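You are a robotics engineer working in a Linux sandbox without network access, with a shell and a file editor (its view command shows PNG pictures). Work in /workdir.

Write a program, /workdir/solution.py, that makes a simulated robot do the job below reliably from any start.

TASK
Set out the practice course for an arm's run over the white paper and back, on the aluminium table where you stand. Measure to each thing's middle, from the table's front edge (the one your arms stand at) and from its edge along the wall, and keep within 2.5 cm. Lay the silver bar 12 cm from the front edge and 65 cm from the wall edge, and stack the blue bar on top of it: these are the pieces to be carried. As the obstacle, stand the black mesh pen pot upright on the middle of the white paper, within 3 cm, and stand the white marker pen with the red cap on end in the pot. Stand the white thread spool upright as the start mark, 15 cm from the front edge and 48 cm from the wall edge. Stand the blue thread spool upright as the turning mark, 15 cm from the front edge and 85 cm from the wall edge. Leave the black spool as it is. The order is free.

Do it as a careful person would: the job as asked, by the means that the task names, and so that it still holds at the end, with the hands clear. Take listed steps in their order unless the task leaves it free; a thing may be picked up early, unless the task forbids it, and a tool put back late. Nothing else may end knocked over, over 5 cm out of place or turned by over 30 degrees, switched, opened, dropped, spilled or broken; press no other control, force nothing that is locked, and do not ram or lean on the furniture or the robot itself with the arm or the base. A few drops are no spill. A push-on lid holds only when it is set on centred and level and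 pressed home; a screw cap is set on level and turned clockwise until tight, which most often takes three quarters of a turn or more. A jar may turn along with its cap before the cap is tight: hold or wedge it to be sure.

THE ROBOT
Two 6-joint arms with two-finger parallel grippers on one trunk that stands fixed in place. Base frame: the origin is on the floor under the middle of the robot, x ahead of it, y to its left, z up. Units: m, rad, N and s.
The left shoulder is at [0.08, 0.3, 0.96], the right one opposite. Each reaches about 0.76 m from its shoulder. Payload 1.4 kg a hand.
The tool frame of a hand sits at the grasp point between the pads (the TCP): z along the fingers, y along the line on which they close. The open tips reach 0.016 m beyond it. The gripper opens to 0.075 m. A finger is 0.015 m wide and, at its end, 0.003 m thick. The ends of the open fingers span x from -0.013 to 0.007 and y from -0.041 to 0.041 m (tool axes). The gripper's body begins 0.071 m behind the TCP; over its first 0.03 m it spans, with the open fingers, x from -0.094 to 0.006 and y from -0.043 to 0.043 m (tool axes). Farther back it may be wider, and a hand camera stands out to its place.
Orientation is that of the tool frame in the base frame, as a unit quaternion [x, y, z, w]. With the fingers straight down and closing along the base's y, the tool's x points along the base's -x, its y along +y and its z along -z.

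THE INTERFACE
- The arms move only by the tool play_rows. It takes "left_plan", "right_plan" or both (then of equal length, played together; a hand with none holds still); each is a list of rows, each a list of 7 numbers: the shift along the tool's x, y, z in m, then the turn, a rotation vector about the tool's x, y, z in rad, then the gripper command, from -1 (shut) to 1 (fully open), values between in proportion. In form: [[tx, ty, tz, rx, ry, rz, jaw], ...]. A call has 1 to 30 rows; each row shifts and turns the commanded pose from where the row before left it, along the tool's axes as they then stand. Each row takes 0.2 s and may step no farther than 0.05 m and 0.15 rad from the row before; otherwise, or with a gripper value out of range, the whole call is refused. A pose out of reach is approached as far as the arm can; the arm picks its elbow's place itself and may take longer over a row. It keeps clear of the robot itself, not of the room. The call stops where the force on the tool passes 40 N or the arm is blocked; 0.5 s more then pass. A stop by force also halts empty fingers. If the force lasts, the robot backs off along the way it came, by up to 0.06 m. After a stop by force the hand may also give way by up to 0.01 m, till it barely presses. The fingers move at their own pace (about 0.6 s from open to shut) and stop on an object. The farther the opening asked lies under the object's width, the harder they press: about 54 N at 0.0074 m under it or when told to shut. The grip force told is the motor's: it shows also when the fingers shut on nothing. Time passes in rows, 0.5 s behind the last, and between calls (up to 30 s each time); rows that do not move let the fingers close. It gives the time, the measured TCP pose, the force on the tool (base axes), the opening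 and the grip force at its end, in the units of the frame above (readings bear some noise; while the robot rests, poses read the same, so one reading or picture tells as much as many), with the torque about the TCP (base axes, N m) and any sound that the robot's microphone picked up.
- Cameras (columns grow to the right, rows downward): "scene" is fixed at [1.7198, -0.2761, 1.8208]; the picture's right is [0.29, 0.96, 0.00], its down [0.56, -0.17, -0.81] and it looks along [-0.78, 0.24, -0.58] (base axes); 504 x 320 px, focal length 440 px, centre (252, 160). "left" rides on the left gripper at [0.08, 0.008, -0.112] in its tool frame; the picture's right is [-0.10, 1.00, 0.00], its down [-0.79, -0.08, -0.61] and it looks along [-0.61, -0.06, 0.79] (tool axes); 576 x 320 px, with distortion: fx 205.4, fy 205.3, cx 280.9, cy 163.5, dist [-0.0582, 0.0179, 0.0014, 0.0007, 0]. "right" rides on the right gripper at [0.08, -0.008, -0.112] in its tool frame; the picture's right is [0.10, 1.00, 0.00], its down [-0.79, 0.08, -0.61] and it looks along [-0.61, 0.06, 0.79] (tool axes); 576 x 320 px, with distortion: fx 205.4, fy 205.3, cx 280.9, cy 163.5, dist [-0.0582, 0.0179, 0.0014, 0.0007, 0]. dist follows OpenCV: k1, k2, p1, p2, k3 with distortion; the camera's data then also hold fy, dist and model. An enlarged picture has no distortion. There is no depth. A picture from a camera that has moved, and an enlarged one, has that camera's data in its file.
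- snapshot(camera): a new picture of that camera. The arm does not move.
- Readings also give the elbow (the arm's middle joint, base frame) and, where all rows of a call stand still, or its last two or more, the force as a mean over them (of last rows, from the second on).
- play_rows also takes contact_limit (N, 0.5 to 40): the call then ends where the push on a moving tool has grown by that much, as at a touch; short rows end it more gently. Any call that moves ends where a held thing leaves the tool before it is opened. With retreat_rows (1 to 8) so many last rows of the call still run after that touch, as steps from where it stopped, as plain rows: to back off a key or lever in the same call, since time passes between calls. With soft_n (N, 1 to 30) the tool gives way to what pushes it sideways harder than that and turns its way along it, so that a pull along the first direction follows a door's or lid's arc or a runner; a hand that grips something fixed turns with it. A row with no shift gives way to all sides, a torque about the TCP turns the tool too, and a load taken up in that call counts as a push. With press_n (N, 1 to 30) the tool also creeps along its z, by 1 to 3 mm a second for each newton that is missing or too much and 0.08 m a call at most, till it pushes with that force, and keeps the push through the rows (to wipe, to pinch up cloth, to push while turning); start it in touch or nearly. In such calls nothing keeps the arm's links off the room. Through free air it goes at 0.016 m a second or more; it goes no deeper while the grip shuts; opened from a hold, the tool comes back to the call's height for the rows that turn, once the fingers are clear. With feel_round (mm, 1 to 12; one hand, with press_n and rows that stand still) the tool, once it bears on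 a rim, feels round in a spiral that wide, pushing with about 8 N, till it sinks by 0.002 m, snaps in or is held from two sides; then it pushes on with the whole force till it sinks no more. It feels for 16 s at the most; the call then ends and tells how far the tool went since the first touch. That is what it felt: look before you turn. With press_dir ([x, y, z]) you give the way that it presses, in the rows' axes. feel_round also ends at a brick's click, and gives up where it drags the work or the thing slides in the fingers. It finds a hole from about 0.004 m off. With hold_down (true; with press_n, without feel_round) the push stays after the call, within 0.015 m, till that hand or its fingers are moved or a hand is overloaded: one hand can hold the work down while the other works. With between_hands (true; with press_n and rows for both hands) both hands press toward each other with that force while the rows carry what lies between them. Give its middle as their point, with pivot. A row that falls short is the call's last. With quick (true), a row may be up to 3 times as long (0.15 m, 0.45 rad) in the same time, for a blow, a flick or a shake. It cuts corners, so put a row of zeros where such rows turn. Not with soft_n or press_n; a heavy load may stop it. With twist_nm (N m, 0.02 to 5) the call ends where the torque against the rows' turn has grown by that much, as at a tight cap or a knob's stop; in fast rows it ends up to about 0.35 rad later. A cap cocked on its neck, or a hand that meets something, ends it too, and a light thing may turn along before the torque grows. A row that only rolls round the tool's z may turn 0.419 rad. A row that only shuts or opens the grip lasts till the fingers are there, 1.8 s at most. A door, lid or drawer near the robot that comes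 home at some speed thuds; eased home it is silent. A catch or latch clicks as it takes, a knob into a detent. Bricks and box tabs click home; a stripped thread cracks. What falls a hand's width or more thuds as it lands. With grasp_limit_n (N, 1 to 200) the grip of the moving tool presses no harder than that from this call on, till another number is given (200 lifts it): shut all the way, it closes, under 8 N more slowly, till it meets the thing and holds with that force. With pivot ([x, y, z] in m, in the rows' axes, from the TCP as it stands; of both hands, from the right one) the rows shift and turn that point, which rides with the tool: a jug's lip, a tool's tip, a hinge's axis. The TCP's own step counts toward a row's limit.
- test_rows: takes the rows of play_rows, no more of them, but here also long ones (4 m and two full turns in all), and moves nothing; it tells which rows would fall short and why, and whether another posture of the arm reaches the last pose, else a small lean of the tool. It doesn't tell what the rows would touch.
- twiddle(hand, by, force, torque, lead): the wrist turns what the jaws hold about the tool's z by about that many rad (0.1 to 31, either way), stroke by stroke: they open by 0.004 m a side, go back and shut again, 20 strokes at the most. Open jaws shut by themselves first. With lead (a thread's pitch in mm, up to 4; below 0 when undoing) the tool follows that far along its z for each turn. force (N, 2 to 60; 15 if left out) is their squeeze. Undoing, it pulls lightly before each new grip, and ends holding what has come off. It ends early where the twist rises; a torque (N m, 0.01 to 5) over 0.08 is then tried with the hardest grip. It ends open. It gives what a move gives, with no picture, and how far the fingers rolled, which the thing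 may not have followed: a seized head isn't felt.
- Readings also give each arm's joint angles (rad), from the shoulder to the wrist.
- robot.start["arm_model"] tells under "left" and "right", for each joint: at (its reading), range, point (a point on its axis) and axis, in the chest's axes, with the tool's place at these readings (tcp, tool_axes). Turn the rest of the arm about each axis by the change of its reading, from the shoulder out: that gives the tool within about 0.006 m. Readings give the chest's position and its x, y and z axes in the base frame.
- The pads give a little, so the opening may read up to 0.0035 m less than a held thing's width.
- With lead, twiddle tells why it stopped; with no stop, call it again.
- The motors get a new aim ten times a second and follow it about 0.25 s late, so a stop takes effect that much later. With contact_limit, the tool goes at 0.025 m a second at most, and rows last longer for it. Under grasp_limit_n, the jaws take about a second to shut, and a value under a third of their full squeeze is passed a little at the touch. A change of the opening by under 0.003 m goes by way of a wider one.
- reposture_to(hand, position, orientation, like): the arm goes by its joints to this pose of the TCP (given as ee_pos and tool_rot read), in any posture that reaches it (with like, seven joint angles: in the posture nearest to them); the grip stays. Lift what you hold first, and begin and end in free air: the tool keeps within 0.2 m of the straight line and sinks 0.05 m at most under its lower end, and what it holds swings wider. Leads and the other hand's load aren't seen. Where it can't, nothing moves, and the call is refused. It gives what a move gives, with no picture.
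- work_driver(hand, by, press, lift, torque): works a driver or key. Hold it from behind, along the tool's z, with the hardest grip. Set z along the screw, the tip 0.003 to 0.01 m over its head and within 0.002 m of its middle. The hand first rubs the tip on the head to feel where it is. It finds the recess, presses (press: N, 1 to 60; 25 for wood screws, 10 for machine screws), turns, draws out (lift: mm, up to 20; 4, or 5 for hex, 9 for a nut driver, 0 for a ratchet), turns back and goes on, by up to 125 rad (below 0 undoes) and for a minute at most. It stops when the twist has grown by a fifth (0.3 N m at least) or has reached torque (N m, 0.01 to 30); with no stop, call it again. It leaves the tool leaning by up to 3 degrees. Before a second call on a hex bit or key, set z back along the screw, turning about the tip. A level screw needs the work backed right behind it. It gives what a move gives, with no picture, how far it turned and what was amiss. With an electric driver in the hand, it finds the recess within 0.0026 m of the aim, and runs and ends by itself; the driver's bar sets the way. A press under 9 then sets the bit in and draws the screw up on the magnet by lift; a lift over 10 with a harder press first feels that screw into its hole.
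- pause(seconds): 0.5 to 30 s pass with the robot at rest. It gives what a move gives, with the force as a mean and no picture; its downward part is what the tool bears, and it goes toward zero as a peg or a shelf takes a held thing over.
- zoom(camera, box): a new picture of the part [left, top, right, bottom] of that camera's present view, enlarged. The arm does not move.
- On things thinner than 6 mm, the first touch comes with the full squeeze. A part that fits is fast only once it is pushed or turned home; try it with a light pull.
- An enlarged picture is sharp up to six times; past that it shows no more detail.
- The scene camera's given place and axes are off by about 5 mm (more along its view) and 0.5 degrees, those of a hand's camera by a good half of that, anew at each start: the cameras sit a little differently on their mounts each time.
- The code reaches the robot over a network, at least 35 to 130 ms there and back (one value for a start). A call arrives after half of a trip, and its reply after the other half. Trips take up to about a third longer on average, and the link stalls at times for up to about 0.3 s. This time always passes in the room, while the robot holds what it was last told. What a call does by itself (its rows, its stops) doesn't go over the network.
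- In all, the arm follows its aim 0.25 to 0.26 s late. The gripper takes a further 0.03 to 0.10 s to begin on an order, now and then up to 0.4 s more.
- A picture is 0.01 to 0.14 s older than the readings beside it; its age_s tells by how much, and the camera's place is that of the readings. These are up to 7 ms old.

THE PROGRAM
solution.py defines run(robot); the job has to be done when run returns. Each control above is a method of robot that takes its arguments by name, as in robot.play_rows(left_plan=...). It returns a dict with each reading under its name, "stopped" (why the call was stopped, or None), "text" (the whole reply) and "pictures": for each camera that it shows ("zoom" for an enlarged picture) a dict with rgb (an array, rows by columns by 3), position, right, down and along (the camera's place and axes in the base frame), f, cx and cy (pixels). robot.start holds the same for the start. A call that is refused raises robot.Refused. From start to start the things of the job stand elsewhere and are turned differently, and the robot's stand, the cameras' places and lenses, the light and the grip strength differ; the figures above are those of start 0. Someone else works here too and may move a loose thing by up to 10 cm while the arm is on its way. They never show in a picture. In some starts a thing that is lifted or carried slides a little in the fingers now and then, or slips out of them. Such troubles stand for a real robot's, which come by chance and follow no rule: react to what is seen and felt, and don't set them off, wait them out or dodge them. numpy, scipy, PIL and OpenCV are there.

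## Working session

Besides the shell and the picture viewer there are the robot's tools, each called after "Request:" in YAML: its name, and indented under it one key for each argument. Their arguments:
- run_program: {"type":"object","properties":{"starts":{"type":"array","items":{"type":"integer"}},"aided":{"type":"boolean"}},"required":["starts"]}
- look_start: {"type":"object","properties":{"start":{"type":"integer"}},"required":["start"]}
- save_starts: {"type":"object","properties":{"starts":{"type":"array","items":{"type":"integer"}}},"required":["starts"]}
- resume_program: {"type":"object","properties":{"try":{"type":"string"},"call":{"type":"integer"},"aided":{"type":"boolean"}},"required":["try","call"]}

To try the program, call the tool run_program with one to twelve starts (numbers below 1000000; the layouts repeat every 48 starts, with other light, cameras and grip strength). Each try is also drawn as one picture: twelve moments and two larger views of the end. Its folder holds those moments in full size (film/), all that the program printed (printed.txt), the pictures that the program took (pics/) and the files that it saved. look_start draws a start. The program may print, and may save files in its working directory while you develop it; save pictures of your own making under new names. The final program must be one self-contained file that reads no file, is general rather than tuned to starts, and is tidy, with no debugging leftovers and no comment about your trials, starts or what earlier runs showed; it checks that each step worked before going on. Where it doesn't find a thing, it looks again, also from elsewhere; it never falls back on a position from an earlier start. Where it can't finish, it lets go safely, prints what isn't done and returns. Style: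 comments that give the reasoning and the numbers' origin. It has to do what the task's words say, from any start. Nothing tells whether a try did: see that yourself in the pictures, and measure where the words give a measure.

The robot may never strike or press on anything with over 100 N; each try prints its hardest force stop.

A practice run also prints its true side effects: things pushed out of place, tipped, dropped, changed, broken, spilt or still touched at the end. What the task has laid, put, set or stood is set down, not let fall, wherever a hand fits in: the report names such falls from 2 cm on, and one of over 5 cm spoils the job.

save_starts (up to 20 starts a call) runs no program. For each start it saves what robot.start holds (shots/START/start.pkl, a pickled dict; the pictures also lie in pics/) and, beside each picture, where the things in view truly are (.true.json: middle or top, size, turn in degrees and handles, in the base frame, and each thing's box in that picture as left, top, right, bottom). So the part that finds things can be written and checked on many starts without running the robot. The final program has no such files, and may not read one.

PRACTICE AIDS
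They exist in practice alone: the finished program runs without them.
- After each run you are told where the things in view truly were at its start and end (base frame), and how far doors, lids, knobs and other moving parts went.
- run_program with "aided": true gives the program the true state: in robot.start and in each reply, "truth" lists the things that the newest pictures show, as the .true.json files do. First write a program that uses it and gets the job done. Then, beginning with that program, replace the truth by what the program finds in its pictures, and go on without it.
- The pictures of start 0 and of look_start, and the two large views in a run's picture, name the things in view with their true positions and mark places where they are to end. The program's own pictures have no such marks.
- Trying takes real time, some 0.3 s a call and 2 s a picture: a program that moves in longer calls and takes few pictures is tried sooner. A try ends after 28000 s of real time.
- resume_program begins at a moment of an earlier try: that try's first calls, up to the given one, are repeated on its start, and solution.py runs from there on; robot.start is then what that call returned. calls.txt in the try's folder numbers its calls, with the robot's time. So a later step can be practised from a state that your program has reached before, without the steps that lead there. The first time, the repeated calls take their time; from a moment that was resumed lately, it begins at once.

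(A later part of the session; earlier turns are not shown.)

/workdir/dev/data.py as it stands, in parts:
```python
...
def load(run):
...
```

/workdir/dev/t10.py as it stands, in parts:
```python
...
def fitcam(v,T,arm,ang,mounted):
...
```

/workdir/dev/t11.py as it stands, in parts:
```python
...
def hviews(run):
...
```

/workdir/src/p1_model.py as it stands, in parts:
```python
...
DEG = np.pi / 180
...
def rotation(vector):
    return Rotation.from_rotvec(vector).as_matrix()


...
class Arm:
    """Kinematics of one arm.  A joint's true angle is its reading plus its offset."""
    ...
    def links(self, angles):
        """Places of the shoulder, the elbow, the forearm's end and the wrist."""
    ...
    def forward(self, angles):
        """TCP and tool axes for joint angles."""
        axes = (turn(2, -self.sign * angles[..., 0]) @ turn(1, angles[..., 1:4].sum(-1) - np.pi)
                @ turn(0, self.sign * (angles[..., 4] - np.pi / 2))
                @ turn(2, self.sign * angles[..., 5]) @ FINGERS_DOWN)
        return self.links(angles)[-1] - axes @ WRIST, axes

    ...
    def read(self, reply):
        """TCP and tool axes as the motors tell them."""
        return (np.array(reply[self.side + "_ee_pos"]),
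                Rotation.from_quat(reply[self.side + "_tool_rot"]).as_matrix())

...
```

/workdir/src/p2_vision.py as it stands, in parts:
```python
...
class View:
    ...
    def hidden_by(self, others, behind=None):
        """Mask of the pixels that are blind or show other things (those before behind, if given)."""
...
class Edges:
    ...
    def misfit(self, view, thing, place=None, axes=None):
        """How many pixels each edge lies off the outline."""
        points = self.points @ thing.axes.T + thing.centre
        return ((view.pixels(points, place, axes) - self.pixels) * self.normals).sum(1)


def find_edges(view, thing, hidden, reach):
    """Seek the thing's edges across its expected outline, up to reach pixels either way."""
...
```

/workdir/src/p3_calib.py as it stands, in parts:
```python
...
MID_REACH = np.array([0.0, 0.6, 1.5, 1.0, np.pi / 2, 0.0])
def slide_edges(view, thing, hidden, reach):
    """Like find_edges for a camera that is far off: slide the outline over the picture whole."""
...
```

```bash
cd /workdir; cat > dev/t12.py <<'E'
"""compare error models"""
exec(open('/workdir/dev/t11.py').read().split("if __name__=='__main__':\n  for run")[0])
def cam(v,x):
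    tcp,tool=v.arm.forward(v.angles+x[:6]); tool=tool@rotation(x[12:15]); tcp=tcp+tool@x[15:18]
    return tcp+tool@(v.mounted[0]+x[9:12]),tool@rotation(x[6:9])@v.mounted[1]
MODELS={'joint':np.r_[[6*DEG]*6,[.3*DEG]*3,[.003]*3,[1e-5]*6],'tool':np.r_[[.5*DEG]*6,[.3*DEG]*3,[.003]*3,[4*DEG]*3,[1e-5]*3],'both':np.r_[[3*DEG]*6,[.3*DEG]*3,[.003]*3,[4*DEG]*3,[.01]*3]}
if __name__=='__main__':
  for run in sys.argv[1:]:
    arms,H,V=hviews(run); out={}
    for side,arm in arms.items():
        hs=[v for v in H if v.arm is arm and not v.loaded][:16]; x=np.r_[arm.offsets,arm.mount,np.zeros(6)]
        def fit(x,sp,tol):
            def res(z):
                x=z*sp; c={v:cam(v,x) for v in hs}
                m=np.concatenate([e.misfit(v,t,*c[v]) for v,t,e in S])/tol
                return np.r_[.5*np.sign(m)*np.sqrt(np.log1p(m*m)),z]
            f=least_squares(res,np.where(sp>1e-4,x/sp,0)); return f.x*sp,f.cost
        for reach,tol in ((16,4),(12,3),(8,2.5),(5,2),(3,1.2),(3,1)):
            S=[]
            for v in hs:
                v.place,v.axes=cam(v,x)
                for t in v.T.values():
                    hid=v.hidden_by([o for o in v.T.values() if o is not t],t)
                    if reach<10: e=find_edges(v,t,hid,min(reach,4)); g=e.support>.5 and e.visible>.25
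                    else: e=slide_edges(v,t,v.blind,reach); g=e and e.support>.7 and e.visible>.5
                    if g: S.append((v,t,e))
            x,c=fit(x,MODELS['both' if reach<10 else 'tool'],tol)
        for k,sp in MODELS.items():
            y,c=fit(x,sp,1.)
            meds=[np.median(abs(np.concatenate([e.misfit(v,t,*cam(v,y)) for w,t,e in S if w is v]))) if any(w is v for w,_,_ in S) else 9.9 for v in hs]
            print(run[4:],side[0],k[:4],'%.0f'%c,np.degrees(y[:6]).round(1),'m',np.degrees(y[6:9]).round(1),(1000*y[9:12]).round(0),'t',np.degrees(y[12:15]).round(1),(1000*y[15:]).round(0),' '.join('%.1f'%m for m in meds[:12]) if k=='tool' else '')
E
export OMP_NUM_THREADS=1; python3 dev/t12.py 010_start{2,6,9} > view/o1.txt & python3 dev/t12.py 010_start{8,10,12} > view/o2.txt; wait; cat view/o1.txt view/o2.txt
```

```text
start2 l join 205 [-0.4 -1.7  3.7 -3.5 -0.6 -0.1] m [ 0.4 -1.  -0. ] [-1.  1. -4.] t [ 0. -0. -0.] [-0.  0. -0.] 
start2 l tool 224 [-0.2 -0.9  1.4 -1.5 -0.5 -0. ] m [-0.  -0.1 -0. ] [-1.  1. -2.] t [ 0.4 -1.3  0. ] [-0.  0. -0.] 0.9 0.9 1.3 0.8 1.2 0.7 0.8 0.6 1.5 0.9 1.9 0.9
start2 l both 198 [-0.3 -1.6  3.6 -3.4 -0.6 -0. ] m [ 0. -0. -0.] [-0.  0. -0.] t [ 0.4 -1.1  0.1] [-3.  0. -5.] 
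start2 r join 137 [-0.6  0.6  0.7  0.6 -0.2  1. ] m [-0. -0. -0.] [-7.  2.  1.] t [ 0.  0. -0.] [-0.  0.  0.] 
start2 r tool 140 [-0.6  0.6  0.7  0.6 -0.2  0.1] m [-0.  -0.1 -0. ] [-7.  2.  1.] t [0.  0.1 1. ] [-0.  0.  0.] 0.6 0.5 0.5 0.4 1.0 0.8 0.8
start2 r both 134 [-0.6  0.6  0.8  0.5 -0.2  0.4] m [-0. -0.  0.] [-1.  0.  0.] t [-0.   0.   0.5] [-7.  2.  0.] 
start6 l join 151 [ 0.8 -1.8  1.9 -3.6  0.9  0.4] m [ 0.  -1.1 -0. ] [7. 2. 4.] t [ 0. -0. -0.] [0. 0. 0.] 
start6 l tool 155 [ 0.9 -0.9 -0.6 -1.6  1.  -0. ] m [-0.   0.2  0. ] [8. 0. 6.] t [-0.1 -1.6 -0.5] [0. 0. 0.] 1.0 0.8 0.4 0.7 1.0 0.6 1.6 9.9 0.6 0.8 1.0 0.5
start6 l both 137 [ 1.  -1.3  0.2 -2.2  1.   0.1] m [ 0.  0. -0.] [1. 0. 0.] t [-0.1 -1.4 -0.4] [8. 1. 5.] 
start6 r join 106 [-0.3 -0.1  0.8 -0.6 -0.1 -0.6] m [ 0.3 -0.  -0. ] [-1.  2. -6.] t [ 0.  0. -0.] [-0.  0. -0.] 
start6 r tool 106 [-0.2  0.1  0.3 -0.2 -0.   0. ] m [-0.  -0.1 -0. ] [-0.  1. -5.] t [ 0.4  0.  -0.6] [-0.  0. -0.] 0.8 0.6 0.5 0.4 0.3 0.4 0.8
start6 r both 103 [-0.3 -0.2  1.2 -0.9 -0.1 -0.2] m [-0. -0. -0.] [-0.  0. -1.] t [ 0.4  0.  -0.5] [-1.  1. -6.] 
start9 l join 221 [ 0.7 -0.3  0.1 -1.3  1.1  0.3] m [ 0.2 -1.1 -0.1] [ 9.  2. -1.] t [ 0. -0. -0.] [ 0.  0. -0.] 
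start9 l tool 218 [ 0.7 -0.2 -0.1 -1.1  1.1 -0. ] m [-0.   0.1 -0. ] [ 6.  1. -3.] t [ 0.2 -1.3 -0.4] [ 0.  0. -0.] 0.6 0.7 0.8 0.7 0.8 0.7 0.8 0.5 0.5 1.7 0.9 0.9
start9 l both 209 [ 0.7 -0.2  0.1 -1.3  1.1  0.1] m [-0.  0. -0.] [ 1.  0. -0.] t [ 0.2 -1.2 -0.3] [ 6.  1. -3.] 
start9 r join 114 [-0.6  1.  -0.8  1.1 -1.1 -4.6] m [ 0.4 -0.2 -0.1] [-3.  3.  1.] t [ 0. -0. -0.] [-0.  0.  0.] 
start9 r tool 119 [-0.6  0.7  0.   0.4 -1.2 -0.1] m [ 0.  -0.1 -0. ] [-4. -1. -0.] t [ 0.4 -0.1 -4.6] [-0. -0. -0.] 0.6 0.6 0.6 0.5 0.6 1.0 0.9
start9 r both 113 [-0.6  0.9 -0.6  0.9 -1.2 -1.7] m [ 0. -0. -0.] [-0. -0.  0.] t [ 0.4 -0.2 -3. ] [-3. -0.  0.] 
start8 l join 132 [-0.6 -2.3  4.6 -6.7 -2.8  1.9] m [ 0.8 -0.6 -0.1] [  9.   4. -15.] t [ 0. -0. -0.] [ 0.  0. -0.] 
start8 l tool 167 [-0.1 -0.7 -0.4 -2.6 -2.2 -0.1] m [-0.1  0.1 -0.1] [13.  6. -7.] t [ 1.5 -1.  -2.4] [ 0.  0. -0.] 1.2 0.8 1.1 0.8 0.6 1.2 1.0 0.9 0.8 9.9 9.9
start8 l both 112 [-0.5 -2.2  4.5 -6.6 -2.6  0.6] m [ 0. -0. -0.] [ 1.  0. -1.] t [ 0.9 -0.6 -1.5] [  7.   2. -15.] 
start8 r join 90 [-0.3  0.4 -0.2  0.6 -0.2 -3.3] m [-0.1 -0.2 -0. ] [-3. -0. -4.] t [-0. -0. -0.] [-0. -0. -0.] 
start8 r tool 92 [-0.4  0.3  0.1  0.4 -0.2 -0.1] m [ 0.  -0.1  0. ] [-3. -2. -4.] t [-0.1 -0.1 -3.2] [-0. -0. -0.] 0.6 0.6 0.6 0.5 0.6
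start8 r both 89 [-0.3  0.3  0.1  0.4 -0.2 -1.2] m [-0. -0. -0.] [-0. -0. -0.] t [-0.1 -0.2 -2. ] [-3. -1. -4.] 
start10 l join 125 [-0.6  1.7 -0.5  2.9 -0.1  2.2] m [0.1 0.4 0. ] [-12.  -1.  -6.] t [0. 0. 0.] [-0. -0. -0.] 
start10 l tool 138 [-0.6  1.1  0.7  1.9 -0.2  0.1] m [ 0.1 -0.3  0. ] [-11.  -3.  -7.] t [-0.   0.8 -2.2] [-0. -0. -0.] 9.9 0.7 0.4 1.1 0.8 1.0 0.8 9.9 0.8 2.1 0.9
start10 l both 114 [-0.7  1.5  0.1  2.4 -0.1  0.9] m [ 0. -0.  0.] [-1. -0. -1.] t [ 0.1  0.5 -1.3] [-11.  -3.  -7.] 
start10 r join 98 [ 0.4 -0.6  0.9 -1.1  1.4  2.3] m [-0.  -0.3 -0.1] [-1.  3. -2.] t [ 0. -0. -0.] [-0.  0. -0.] 
start10 r tool 104 [ 0.5 -0.3  0.1 -0.5  1.4  0.1] m [-0.1 -0.  -0.1] [-0.  4. -1.] t [ 0.  -0.4  2.2] [-0.  0. -0.] 0.9 0.6 0.5 0.5 0.4 0.7 0.8
start10 r both 97 [ 0.4 -0.6  0.9 -1.1  1.4  1. ] m [-0. -0. -0.] [-0.  0. -0.] t [ 0.  -0.3  1.2] [-1.  4. -2.] 
start12 l join 197 [0.  0.7 0.4 1.1 1.4 0.5] m [-0.2  0.2 -0. ] [-7.  1. -3.] t [-0.  0. -0.] [-0.  0. -0.] 
start12 l tool 203 [ 0.   0.6  0.7  0.9  1.3 -0. ] m [-0.  -0.2 -0. ] [-6.  1. -2.] t [-0.2  0.4 -0.5] [-0.  0. -0.] 1.0 0.7 0.5 0.7 0.5 1.0 0.6 1.1 1.0 2.2 1.0 0.9
start12 l both 194 [0.1 0.7 0.7 0.9 1.4 0.1] m [ 0. -0.  0.] [-1.  0. -0.] t [-0.2  0.2 -0.4] [-6.  2. -3.] 
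start12 r join 113 [ 0.8 -1.8  2.1 -4.   1.3  0.1] m [ 0.1 -0.2 -0.1] [ 7.  2. -8.] t [ 0. -0. -0.] [ 0.  0. -0.] 
start12 r tool 136 [ 1.  -0.8 -0.3 -2.1  1.6  0. ] m [-0.   0.1 -0. ] [10.  1. -5.] t [-0.1 -0.7  0.2] [ 0.  0. -0.] 0.8 0.7 0.6 0.4 1.1 0.9
start12 r both 107 [ 0.9 -1.6  1.8 -3.8  1.4  0.1] m [-0.  0. -0.] [ 1.  0. -1.] t [ 0.1 -0.4 -0. ] [ 7.  2. -8.] 
```

```bash
cd /workdir; cat > dev/t13.py <<'E'
"""cache per-view camera fits as gaussian pose measurements"""
exec(open('/workdir/dev/t11.py').read().split("if __name__=='__main__':\n  for run")[0])
for run in sys.argv[1:]:
    arms,H,V=hviews(run); out=[]; seen=set()
    for v in H:
        if v.loaded: continue
        key=tuple(np.round(v.angles/.05).astype(int))+(v.arm.side,)
        if key in seen: continue
        seen.add(key)
        r=fitcam(v,v.T,v.arm,v.angles,v.mounted)
        if r is None or r[3]>.85: continue
        p,a=v.place,v.axes=r[1]; S=[]
        for t in v.T.values():
            e=find_edges(v,t,v.hidden_by([o for o in v.T.values() if o is not t],t),3)
            if e.support>.6 and e.visible>.25: S.append((t,e))
        if not S: continue
        def res(x):
            m=np.concatenate([e.misfit(v,t,p+x[:3],a@rotation(x[3:])) for t,e in S]); return np.r_[.3*np.sign(m)*np.sqrt(np.log1p(m*m)),x/[.03,.03,.03,.1,.1,.1]]
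        f=least_squares(res,np.zeros(6),x_scale=.005)
        C=np.linalg.inv(f.jac.T@f.jac)+np.diag([.0007]*3+[.002]*3)**2
        out.append(dict(n=v.n,side=v.arm.side,ang=v.angles,mounted=v.mounted,p=p+f.x[:3],a=a@rotation(f.x[3:]),W=np.linalg.cholesky(np.linalg.inv(C)).T,k=len(S)))
    pickle.dump(out,open(f'/workdir/runs/{run}/poses.pkl','wb')); print(run,len(out))
E
export OMP_NUM_THREADS=1; python3 dev/t13.py 010_start{0,1,2,3,4,6} > view/o1.txt & python3 dev/t13.py 010_start{7,8,9,10,11,12} > view/o2.txt; wait
cat > dev/t14.py <<'E'
exec(open('/workdir/dev/rl.py').read())
model=pickle.load(open('/workdir/shots/0/start.pkl','rb'))['arm_model']
arms={s:Arm(s,model[s]) for s in('left','right')}
def torques(arm,q):
    def pot(q):
        l=arm.links(q); tcp,ax=arm.forward(q)
        return 9.8*(1.2*(l[0][2]+l[1][2])/2+1.0*(l[1][2]+l[2][2])/2+.4*l[3][2]+.75*(tcp+ax@[-.03,0,-.1])[2])
    return -np.array([(pot(q+1e-4*e)-pot(q-1e-4*e))/2e-4 for e in np.eye(6)])
D=[]
for f in sorted(glob.glob('/workdir/runs/01[0-9]_*/poses.pkl')):
    P=pickle.load(open(f,'rb'))
    for s,arm in arms.items():
        Q=[p for p in P if p['side']==s]
        for p in Q: p['tau']=torques(arm,p['ang'])
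        D.append((f.split('/')[3][4:]+s[0],arm,Q))
def resid(arm,p,x):
    q=p['ang']+x[:6]+x[18:24]*(p['ang']-MID_REACH)+x[24:30]*p['tau']+x[30:36]*np.tanh(p['tau']/.05)
    tcp,tool=arm.forward(q); tool=tool@rotation(x[12:15]); tcp=tcp+tool@x[15:18]+x[36:39]
    c,a=tcp+tool@(p['mounted'][0]+x[9:12]),tool@rotation(x[6:9])@p['mounted'][1]
    return p['W']@np.r_[c-p['p'],Rotation.from_matrix(p['a'].T@a).as_rotvec()]
def sp(joint=4,trot=0,tsh=0,gain=0,flex=0,play=0,base=0):
    return np.r_[[joint*DEG]*6,[.3*DEG]*3,[.003]*3,[trot*DEG]*3,[tsh]*3,[gain]*6,flex*DEG*np.array([1,.2,.3,1,1,1]),[play*DEG]*6,[base]*3]
def fit(arm,Q,s):
    on=s>0
    def res(z):
        x=np.zeros(len(s)); x[on]=z*s[on]; r=np.concatenate([resid(arm,p,x) for p in Q])
        return np.r_[np.sign(r)*np.sqrt(4*np.log1p(r*r/4)),z]
    f=least_squares(res,np.zeros(on.sum())); x=np.zeros(len(s)); x[on]=f.x*s[on]
    return x,2*f.cost+np.linalg.slogdet(f.jac.T@f.jac)[1]
if __name__=='__main__':
  for k,s in dict(joint=sp(),trot=sp(trot=2),tsh=sp(tsh=.007),gain=sp(gain=.015),flex=sp(flex=1),play=sp(play=.5),base=sp(base=.007)).items():
    R=[fit(a,Q,s) for n,a,Q in D]; X=np.array([r[0] for r in R])
    print(k,'%.0f'%sum(r[1] for r in R),np.array([r[1] for r in R]).round(0)[::2])
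    on=(s>0); on[:12]=k=='joint'
    print('   mean',(X.mean(0)/np.where(s>0,s,1))[on].round(2),'sd',(X.std(0)/np.where(s>0,s,1))[on].round(2))
E
python3 dev/t14.py
```

```text
joint 2564 [ 93. 110. 181.  95. 258. 169.  94.  98. 161. 105. 175. 155.]
   mean [-0.03  0.01  0.03 -0.02  0.04  0.06  0.08 -0.74 -0.05  0.14  0.25 -0.65] sd [0.11 0.3  0.35 0.53 0.25 0.47 0.58 0.68 0.14 1.44 0.63 0.85]
trot 2689 [ 99. 115. 188. 102. 265. 172.  98. 104. 160. 113. 177. 154.]
   mean [ 0.02 -0.14 -0.09] sd [0.13 0.17 0.27]
tsh 2597 [ 97. 114. 181.  99. 260. 173.  96. 102. 164. 110. 151. 154.]
   mean [ 0.02  0.11 -0.34] sd [0.58 0.27 0.4 ]
gain 2474 [105. 124. 165.  92. 215. 131. 100. 107. 127. 114. 127. 128.]
   mean [-0.    0.36 -0.25 -0.26  0.2   0.01] sd [0.78 0.54 0.55 0.24 0.3  0.23]
flex 2503 [ 96. 114. 185.  98. 246. 148.  91.  99. 146. 105. 148. 132.]
   mean [-0.    0.33  0.14  0.2  -0.1   0.  ] sd [0.   0.41 0.32 0.35 0.31 0.01]
play 2585 [ 94. 111. 183.  97. 257. 168.  96. 100. 160. 107. 176. 155.]
   mean [-0.    0.    0.   -0.02 -0.29  0.01] sd [0.   0.04 0.04 0.23 0.32 0.09]
base 2230 [100. 117. 125.  90. 170. 127.  99. 102. 100. 107. 101. 117.]
   mean [-0.07  0.1  -0.16] sd [1.22 0.28 0.26]
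```

```bash
cd /workdir; export OMP_NUM_THREADS=1; python3 - <<'E'
exec(open('/workdir/dev/t14.py').read().split("if __name__")[0])
s=sp(base=.012)
for n,a,Q in D:
    x,c=fit(a,Q,s); tip=a.forward(MID_REACH+x[:6])[0]-a.forward(MID_REACH)[0]
    print(n.ljust(9),len(Q),'%.0f'%c,np.degrees(x[:6]).round(1),'base',(1000*x[36:]).round(0),'tip',(1000*tip).round(0),'m',np.degrees(x[6:9]).round(1),(1000*x[9:12]).round(0))
for k,s in dict(base=sp(base=.012),gain=sp(base=.012,gain=.01),flex=sp(base=.012,flex=.7),play=sp(base=.012,play=.3),tsh=sp(base=.012,tsh=.005)).items():
    R=[fit(a,Q,s) for n,a,Q in D]; X=np.array([r[0] for r in R])
    print(k,'%.0f'%sum(r[1] for r in R),np.array([r[1] for r in R]).round(0)[::2])
    on=(s>0); on[:12]=k=='base'; on[36:]=False
    print('   mean',(X.mean(0)/np.where(s>0,s,1))[on].round(2),'sd',(X.std(0)/np.where(s>0,s,1))[on].round(2))
E
```

```text
start0l   10 103 [ 0.5  0.1 -0.3  0.8  1.4 -1.2] base [ 1. -1. -2.] tip [-2.  2.  1.] m [ 0.3 -0.3  0. ] [ 3. -1. -2.]
start0r   5 69 [-0.4 -0.6  0.7  0.5 -0.3  3.1] base [ 3. -0. -2.] tip [-5.  1.  2.] m [-0.2 -0.2  0. ] [-2. -1. -0.]
start1l   10 120 [-0.5  0.7 -1.3  1.4 -0.6 -2.2] base [ 1. -0. -3.] tip [-0.  3.  1.] m [-0.3 -0.3 -0. ] [ 1.  2. -3.]
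start1r   6 69 [-0.2  0.1  0.   3.1  0.5  1.5] base [11.  1. -0.] tip [-13.  -2.   2.] m [ 0.1 -0.  -0. ] [ 0.  2. -2.]
start10l  11 124 [-0.4  0.2 -0.3  4.3 -0.1  2.2] base [17.  2. -5.] tip [-17.   1.   3.] m [ 0.1 -0.4  0. ] [-1. -3. -2.]
start10r  6 76 [ 0.1 -0.1 -0.5 -0.4  1.4  1.9] base [-5.  2. -3.] tip [ 5. -2.  2.] m [-0.  -0.2 -0. ] [-2.  2. -0.]
start11l  8 93 [ 0.3 -0.1  0.7  0.6  0.4 -1.9] base [ 6. -1.  1.] tip [-6.  1. -1.] m [ 0.2 -0.2 -0. ] [ 2.  1. -2.]
start11r  7 75 [-0.4  0.2  0.1  0.6 -0.8  3.5] base [ 2. -3.  1.] tip [-3.  3. -1.] m [-0.1 -0.2  0.1] [-0. -2. -1.]
start12l  34 172 [-0.  -0.2  0.1  2.6  1.2  0.5] base [10. -1. -5.] tip [-11.   3.   3.] m [-0.2 -0.2 -0. ] [-1.  1. -1.]
start12r  6 71 [ 0.1 -0.3 -0.6 -3.1  1.3 -0.5] base [-16.   2.  -0.] tip [17. -3.  3.] m [-0.1 -0.  -0. ] [ 3.  1. -4.]
start2l   19 129 [-0.5  0.1 -0.6 -1.4 -0.7 -0.4] base [-8.  2. -3.] tip [9. 1. 1.] m [ 0.3 -0.3 -0. ] [-2.  1. -2.]
start2r   7 78 [-0.3  0.1  0.6  1.4 -0.1  1.2] base [ 7. -0.  0.] tip [-9. -1. -2.] m [ 0.  -0.2 -0. ] [-3.  2.  3.]
start3l   10 102 [-0.1  0.1  0.3 -1.1 -0.   2.4] base [-1.  2.  2.] tip [ 3. -1. -2.] m [-0.1 -0.4  0.1] [ 2. -4. -4.]
start3r   6 80 [-0.   0.1  0.   0.5  1.1 -0.2] base [1. 3. 1.] tip [-2. -3. -0.] m [-0.2 -0.2 -0.1] [ 2.  3. -3.]
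start4l   10 105 [-0.2  0.3 -0.1 -0.8  0.2  1.8] base [-3. -2.  2.] tip [ 3.  1. -2.] m [ 0.2 -0.3 -0.1] [-0.  2. -1.]
start4r   8 89 [ 0.1  0.  -0.4 -0.4  1.  -1.5] base [-4.  3. -3.] tip [ 4. -4.  1.] m [ 0.1 -0.4 -0.1] [ 1.  3. -4.]
start6l   9 100 [-0.3  0.3 -1.8 -2.2  0.6 -0.1] base [-15.  -3.  -7.] tip [19.  4.  4.] m [-0.1 -0.4  0. ] [-1. -1. -1.]
start6r   7 77 [-0.3  0.4 -0.6  0.4  0.1 -0.7] base [-2.  2.  0.] tip [ 1. -3. -0.] m [ 0.2 -0.1 -0. ] [ 1.  0. -3.]
start7l   10 109 [-0.2  0.2 -0.4  0.6 -1.1  0.1] base [ 3.  4. -2.] tip [-1. -2.  1.] m [-0.1 -0.1  0. ] [ 1. -1. -3.]
start7r   6 71 [ 0.1 -0.3  1.1  1.   1.6  0.9] base [ 6.  2. -1.] tip [-10.  -3.  -1.] m [-0.  0. -0.] [ 0.  1. -1.]
start8l   8 96 [-1.   1.3 -4.  -2.  -2.7  1.7] base [-24.   2.  -6.] tip [28. -2.  6.] m [ 0.3 -0.1 -0. ] [ 3.  1. -4.]
start8r   5 66 [-0.2 -0.7  0.9  0.6 -0.2 -3.2] base [5. 2. 1.] tip [-6. -3.  1.] m [-0.1 -0.1  0. ] [-1. -1. -1.]
start9l   16 119 [-0.1  0.2 -0.4 -1.8  0.9 -0.2] base [-9. -1. -2.] tip [10.  3. -1.] m [-0.2 -0.5  0.1] [ 4. -2. -4.]
start9r   6 78 [-0.6  0.1 -0.3  1.3 -1.  -4.7] base [ 4.  3. -5.] tip [-4. -4.  1.] m [ 0.3 -0.2 -0.1] [-3.  1.  1.]
base 2269 [103. 120. 124.  93. 172. 129. 102. 105. 100. 109.  96. 119.]
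   mean [-0.05  0.02 -0.07  0.07  0.04  0.04  0.04 -0.72 -0.03  0.11  0.13 -0.64] sd [0.07 0.1  0.25 0.42 0.25 0.49 0.59 0.45 0.13 0.62 0.59 0.57]
gain 2356 [109. 126. 124.  92. 180. 133. 105. 109. 103. 110.  97. 119.]
   mean [ 0.1   0.47 -0.44 -0.4   0.26  0.05] sd [0.27 0.25 0.34 0.25 0.23 0.1 ]
flex 2265 [104. 120. 122.  88. 172. 127.  99. 105. 100. 108.  95. 113.]
   mean [-0.    0.44  0.06  0.34 -0.14  0.  ] sd [0.   0.2  0.18 0.3  0.12 0.01]
play 2277 [103. 120. 123.  93. 173. 129. 102. 106.  99. 110.  97. 118.]
   mean [-0.    0.   -0.01 -0.   -0.5   0.02] sd [0.   0.01 0.02 0.19 0.25 0.07]
tsh 2316 [105. 122. 126.  95. 175. 132. 102. 108. 103. 111.  97. 119.]
   mean [-0.01  0.07 -0.41] sd [0.3  0.31 0.34]
```

```bash
cd /workdir && cat build.sh && wc src/*.py dev/*.py && cat src/p1_model.py
```

```text
#!/bin/bash
cd /workdir; cat src/p*.py > solution.py; if [ "$1" != final ]; then cat dev/spy.py >> solution.py; fi; python3 -c "import ast;ast.parse(open('solution.py').read())"; wc -l solution.py
   298   1630  12421 src/p1_model.py
   349   2359  18585 src/p2_vision.py
   144    978   7835 src/p3_calib.py
   436   2886  23074 src/p4_plan.py
   322   1744  15286 src/p5_act.py
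    17     57   1046 dev/a1.py
    67    259   4543 dev/a2.py
    15     58   1026 dev/a3.py
    25     99   1622 dev/a4.py
    17     54    912 dev/cmd.py
    48    184   2656 dev/data.py
    45    145   3233 dev/exp1.py
    39    134   2400 dev/exp2.py
    30     80   1922 dev/exp3.py
    43    128   2100 dev/kin.py
    15     45    815 dev/kin0.py
    13     39    499 dev/rec.py
    37    138   2231 dev/rl.py
    60    290   4414 dev/spy.py
    12     51    743 dev/t1.py
    57    215   3395 dev/t10.py
    42    205   2726 dev/t11.py
    31    143   2093 dev/t12.py
    22     80   1284 dev/t13.py
    35    104   2069 dev/t14.py
     9     25    414 dev/t2.py
    58    187   3672 dev/t3.py
    20     92   1311 dev/t4.py
    20     75   1244 dev/t5.py
    32     79   1762 dev/t6.py
     6     27    446 dev/t7.py
    27    136   1894 dev/t8.py
    11     35    634 dev/t9.py
    50    174   2666 dev/truecam.py
    30    106   1943 dev/vis0.py
  2482  13041 134916 total
"""Set out the practice course on the aluminium table.

The scene camera maps the table and the things on it.  A few pictures from the hand cameras
then tie that map to the arms, whose readings are some degrees off.  From there on the program
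loops: look, choose a move that brings the course nearer to done, carry it out, look again.

Units are m, rad, N and s, in the robot's base frame.
"""
from dataclasses import dataclass, replace
from itertools import islice

import cv2
import numpy as np
from scipy.optimize import least_squares
from scipy.sparse.csgraph import dijkstra
from scipy.spatial.transform import Rotation

DEG = np.pi / 180
UP = np.array([0.0, 0.0, 1.0])

# ---------------------------------------------------------------------------- the workplace

TABLE_Z = 0.85            # height of the table top
TABLE_WIDTH = 1.196       # from the wall edge to the free edge, where the monitor's desk begins

# The task's measures: (from the front edge, from the wall edge).
MARKS = {"silver bar": (0.12, 0.65), "white spool": (0.15, 0.48), "blue spool": (0.15, 0.85)}

# The bar feeder is bolted to the table.  Boxes round its channel and its chute, as
# (from the front edge: least, most; from the wall edge: least, most; height).
FEEDER = [(0.38, 1.0, 0.25, 0.345, 0.11), (0.47, 1.0, 0.0, 0.27, 0.32)]


# ---------------------------------------------------------------------------- geometry

def turn(axis, angle):
    """Rotation matrices about base axis 0, 1 or 2, for an angle or an array of angles."""
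    angle = np.asarray(angle, float)
    i, j = (axis + 1) % 3, (axis + 2) % 3
    matrix = np.zeros(angle.shape + (3, 3))
    matrix[..., axis, axis] = 1
    matrix[..., i, i] = matrix[..., j, j] = np.cos(angle)
    matrix[..., j, i] = np.sin(angle)
    matrix[..., i, j] = -np.sin(angle)
    return matrix


def rotation(vector):
    return Rotation.from_rotvec(vector).as_matrix()


def wrap(angle, period=2 * np.pi):
    return (angle + period / 2) % period - period / 2


def unit(vectors):
    return vectors / (np.linalg.norm(vectors, axis=-1, keepdims=True) + 1e-12)


def heading(yaw):
    return np.stack([np.cos(yaw), np.sin(yaw), np.zeros_like(yaw)], -1)


def grid(*axes):
    """All combinations of the given values, one to a row."""
    return np.stack(np.meshgrid(*axes, indexing="ij"), -1).reshape(-1, len(axes))


def lathe(*profile, count=32):
    """Corners of a round solid about z, from (radius, z) pairs."""
    circle = heading(np.linspace(0, 2 * np.pi, count, endpoint=False))
    return np.vstack([radius * circle + z * UP for radius, z in profile])


def cuboid(*size):
    return grid(*[(-length / 2, length / 2) for length in size])


@dataclass(frozen=True)
class Table:
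    """The corner where the front edge meets the wall edge, and the way the table runs back."""
    corner: np.ndarray
    yaw: float

    def point(self, front, wall, height=0.0):
        front, wall, height = (np.asarray(v, float)[..., None] for v in (front, wall, height))
        return (self.corner + front * heading(self.yaw) + wall * heading(self.yaw - np.pi / 2)
                + height * UP)

    def measure(self, points):
        """(from the front edge, from the wall edge, height) of points."""
        return (points - self.corner) @ turn(2, self.yaw) * [1, -1, 1]


def feeder_corners(table):
    return [table.point(*grid(box[:2], box[2:4], (0, box[4])).T) for box in FEEDER]


# ---------------------------------------------------------------------------- the things

STANDING, LYING = 0.0, np.pi / 2


@dataclass(frozen=True)
class Shape:
    """A thing's measures, about its middle, with z along its length (towards top or cap).

    parts are convex pieces as (colour cue, corners, number of outline points to look at);
    the first part is the one by which the thing is spotted.  rests are the ways in which it
    can come to rest on the table, the usual one first.  period is the turn after which it
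    looks the same again.
    """
    radius: float
    length: float
    parts: tuple
    rests: tuple
    period: float = 2 * np.pi


def spool(radius, cue):
    """90 mm high: thread with a rounded foot and a shoulder, and a red core that stands out."""
    core = lathe((0.0125, 0.037), (0.0138, 0.042), (0.013, 0.045))
    thread = lathe((radius - 0.002, -0.042), (radius, -0.038), (radius - 0.0003, 0.031),
                   (0.016, 0.0385))
    return Shape(radius, 0.09, (("red", core, 20), (cue, thread, 44)), (STANDING, LYING))


# All measures are taken from enlarged pictures.  The bars have 2 mm chamfers and a cross hole.
BAR = np.vstack([cuboid(*(np.array([0.021, 0.021, 0.101]) + 0.004 * axis)) for axis in np.eye(3)])
BAR_TOP = grid([-0.0125], (-0.0108, 0.0108), (-0.051, 0.051))
BAR_HOLE = lathe((0.005, 0.0), count=16)[:, ::-1] + [-0.0125, 0, 0.014]
SHAPES = {
    "paper": Shape(0.177, 0.0, (("paper", cuboid(0.216, 0.279, 0.0), 80),), (STANDING,), np.pi),
    "black spool": spool(0.0355, "dark"),
    "blue spool": spool(0.0225, "blue"),
    "blue bar": Shape(0.0125, 0.105, (("blue", BAR, 48),), (LYING,), np.pi),
    "marker": Shape(0.009, 0.135, (
        ("red", lathe((0.0092, 0.021), (0.0092, 0.0626), (0.0079, 0.0675)), 24),
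        ("red", lathe((0.0083, -0.0675), (0.0083, -0.06)), 10),
        ("any", lathe((0.0084, -0.06), (0.0084, 0.021)), 28)), (LYING,)),
    "white spool": spool(0.0285, "any"),
    "pot": Shape(0.04, 0.098, (
        ("dark", lathe((0.04, -0.049), (0.04, -0.0405)), 36),
        ("dark", lathe((0.0405, 0.0425), (0.0405, 0.049)), 36)), (STANDING, LYING)),
    # Bare metal mirrors the room, so its faces have no colour of their own; only its hole has.
    "silver bar": Shape(0.0125, 0.105, (("dark", BAR_HOLE, 12), ("any", BAR_TOP, 36),
                                        ("any", BAR, 40)), (LYING,)),
}


@dataclass(frozen=True, eq=False)
class Thing:
    """Where a thing is.  Its length leans by lean from upright towards yaw."""
    name: str
    centre: np.ndarray
    yaw: float
    lean: float

    @property
    def shape(self):
        return SHAPES[self.name]

    @property
    def lying(self):
        return self.lean == LYING

    @property
    def axes(self):
        return turn(2, self.yaw) @ turn(1, self.lean)

    def parts(self):
        return [(cue, corners @ self.axes.T + self.centre, count)
                for cue, corners, count in self.shape.parts]

    def corners(self):
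        return np.vstack([corners for _, corners, _ in self.parts()])

    def shifted(self, step):
        """Moved by (x, y, yaw)."""
        return replace(self, centre=self.centre + [step[0], step[1], 0], yaw=self.yaw + step[2])

    def away(self, other):
        """How far the other thing's middle is, seen from above."""
        return np.linalg.norm((self.centre - other.centre)[:2])

    def distance(self, points):
        """How far points are outside the thing; below 0 inside.  The pot is an open tube."""
        x, y, z = np.moveaxis((points - self.centre) @ self.axes, -1, 0)
        across = np.maximum(abs(x), abs(y)) if "bar" in self.name else np.hypot(x, y)
        across = across - self.shape.radius
        if self.name == "pot":
            across = abs(across + 0.001) - 0.0015
        along = abs(z) - self.shape.length / 2
        return np.hypot(across.clip(0), along.clip(0)) + np.maximum(across, along).clip(None, 0)


def on_top(bar):
    return bar.centre[2] > TABLE_Z + 2 * bar.shape.radius


def resting(name, place, yaw, lean):
    """The thing at rest on the table at place (x, y)."""
    shape = SHAPES[name]
    height = shape.radius if lean == LYING else shape.length / 2
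    return Thing(name, np.array([place[0], place[1], TABLE_Z + height]), yaw, lean)


# ---------------------------------------------------------------------------- the arms

# Links as robot.start["arm_model"] gives them: a turntable, three joints with parallel axes,
# then a wrist whose two axes meet at WRIST (tool axes, from the TCP).
SHOULDER_OUT, SHOULDER_Z = 0.02, 0.96
UPPER_ARM, FOREARM, WRIST_LINK = 0.264, 0.2522, 0.074
ELBOW_STRAIGHT = 0.2403   # the elbow's reading with the arm stretched
WRIST = np.array([-0.044, 0.0, -0.1663])
FINGERS_DOWN = np.diag([-1.0, 1.0, -1.0])
JOINTS = [0, 1, 3, 4, 5, 6]   # the readings list a seventh joint that this arm lacks
OPENING = 0.075


def tool_axes(poses):
    """Tool axes of poses (x, y, z, yaw, tilt): the fingers lean by tilt from down towards yaw.

    The line on which they close is always level, so that they square up whatever they grip.
    """
    return turn(2, poses[..., 3]) @ turn(1, -poses[..., 4]) @ FINGERS_DOWN


class Arm:
    """Kinematics of one arm.  A joint's true angle is its reading plus its offset."""

    def __init__(self, side, model):
        self.side = side
        self.sign = 1 if side == "left" else -1     # the arms are mirror images
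        self.foot = np.array([*model["point"][0][:2], 0.0])
        self.limits = np.array(model["range"])[JOINTS]
        self.offsets = np.zeros(6)
        self.mount = np.zeros(6)    # the hand camera's turn and shift on its mount, tool axes

    def links(self, angles):
        """Places of the shoulder, the elbow, the forearm's end and the wrist."""
        outward = heading(-self.sign * angles[..., 0])
        pitch = np.cumsum(angles[..., 1:4], -1) - [0, ELBOW_STRAIGHT, 0]
        places = [self.foot + SHOULDER_OUT * outward + SHOULDER_Z * UP]
        for i, length in enumerate((UPPER_ARM, FOREARM, WRIST_LINK)):
            lean = pitch[..., i, None]
            places.append(places[-1] + length * (np.sin(lean) * outward + np.cos(lean) * UP))
        return places

    def forward(self, angles):
        """TCP and tool axes for joint angles."""
        axes = (turn(2, -self.sign * angles[..., 0]) @ turn(1, angles[..., 1:4].sum(-1) - np.pi)
                @ turn(0, self.sign * (angles[..., 4] - np.pi / 2))
                @ turn(2, self.sign * angles[..., 5]) @ FINGERS_DOWN)
        return self.links(angles)[-1] - axes @ WRIST, axes

    def inverse(self, tcp, axes):
        """Joint angles for tool poses, and the slack left in the tightest joint (below 0: none)."""
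        wrist = tcp + axes @ WRIST - self.foot
        bearing = np.arctan2(wrist[..., 1], wrist[..., 0])
        local = turn(2, -bearing) @ axes @ FINGERS_DOWN
        pitch = np.arctan2(local[..., 0, 2], local[..., 2, 2]) + np.pi
        out = np.hypot(wrist[..., 0], wrist[..., 1]) - SHOULDER_OUT - WRIST_LINK * np.sin(pitch)
        high = wrist[..., 2] - SHOULDER_Z - WRIST_LINK * np.cos(pitch)
        cosine = (out ** 2 + high ** 2 - UPPER_ARM ** 2 - FOREARM ** 2) / (2 * UPPER_ARM * FOREARM)
        bend = np.arccos(np.clip(cosine, -1, 1))
        shoulder = np.arctan2(out, high) - np.arctan2(FOREARM * np.sin(bend),
                                                      UPPER_ARM + FOREARM * np.cos(bend))
        angles = np.stack([
            -self.sign * bearing, shoulder, bend + ELBOW_STRAIGHT,
            wrap(pitch - shoulder - bend - ELBOW_STRAIGHT),
            np.pi / 2 - self.sign * np.arcsin(np.clip(local[..., 1, 2], -1, 1)),
            self.sign * np.arctan2(local[..., 1, 0], local[..., 1, 1])], -1)
        reading = angles - self.offsets
        slack = np.minimum(reading - self.limits[:, 0], self.limits[:, 1] - reading).min(-1)
        # An elbow within 0.2 rad of straight adds under 3 mm of reach and follows poorly, and
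        # a wrist bent far sideways brings two axes into line, so that they spin round.
        return angles, np.min([slack, np.minimum(bend, bend - self.offsets[2]) - 0.2,
                               1.15 - abs(angles[..., 4] - np.pi / 2)], 0)

    def slack(self, poses):
        return self.inverse(poses[..., :3], tool_axes(poses))[1]

    def bearing(self, points):
        return np.arctan2(points[..., 1] - self.foot[1], points[..., 0] - self.foot[0])

    def read(self, reply):
        """TCP and tool axes as the motors tell them."""
        return (np.array(reply[self.side + "_ee_pos"]),
                Rotation.from_quat(reply[self.side + "_tool_rot"]).as_matrix())

    def true(self, tcp, axes):
        """Where the tool truly is when it reads as given."""
        return self.forward(self.inverse(tcp, axes)[0] + self.offsets)

    def command(self, tcp, axes):
        """What the tool must read to be truly as given."""
        return self.forward(self.inverse(tcp, axes)[0] - self.offsets)
```

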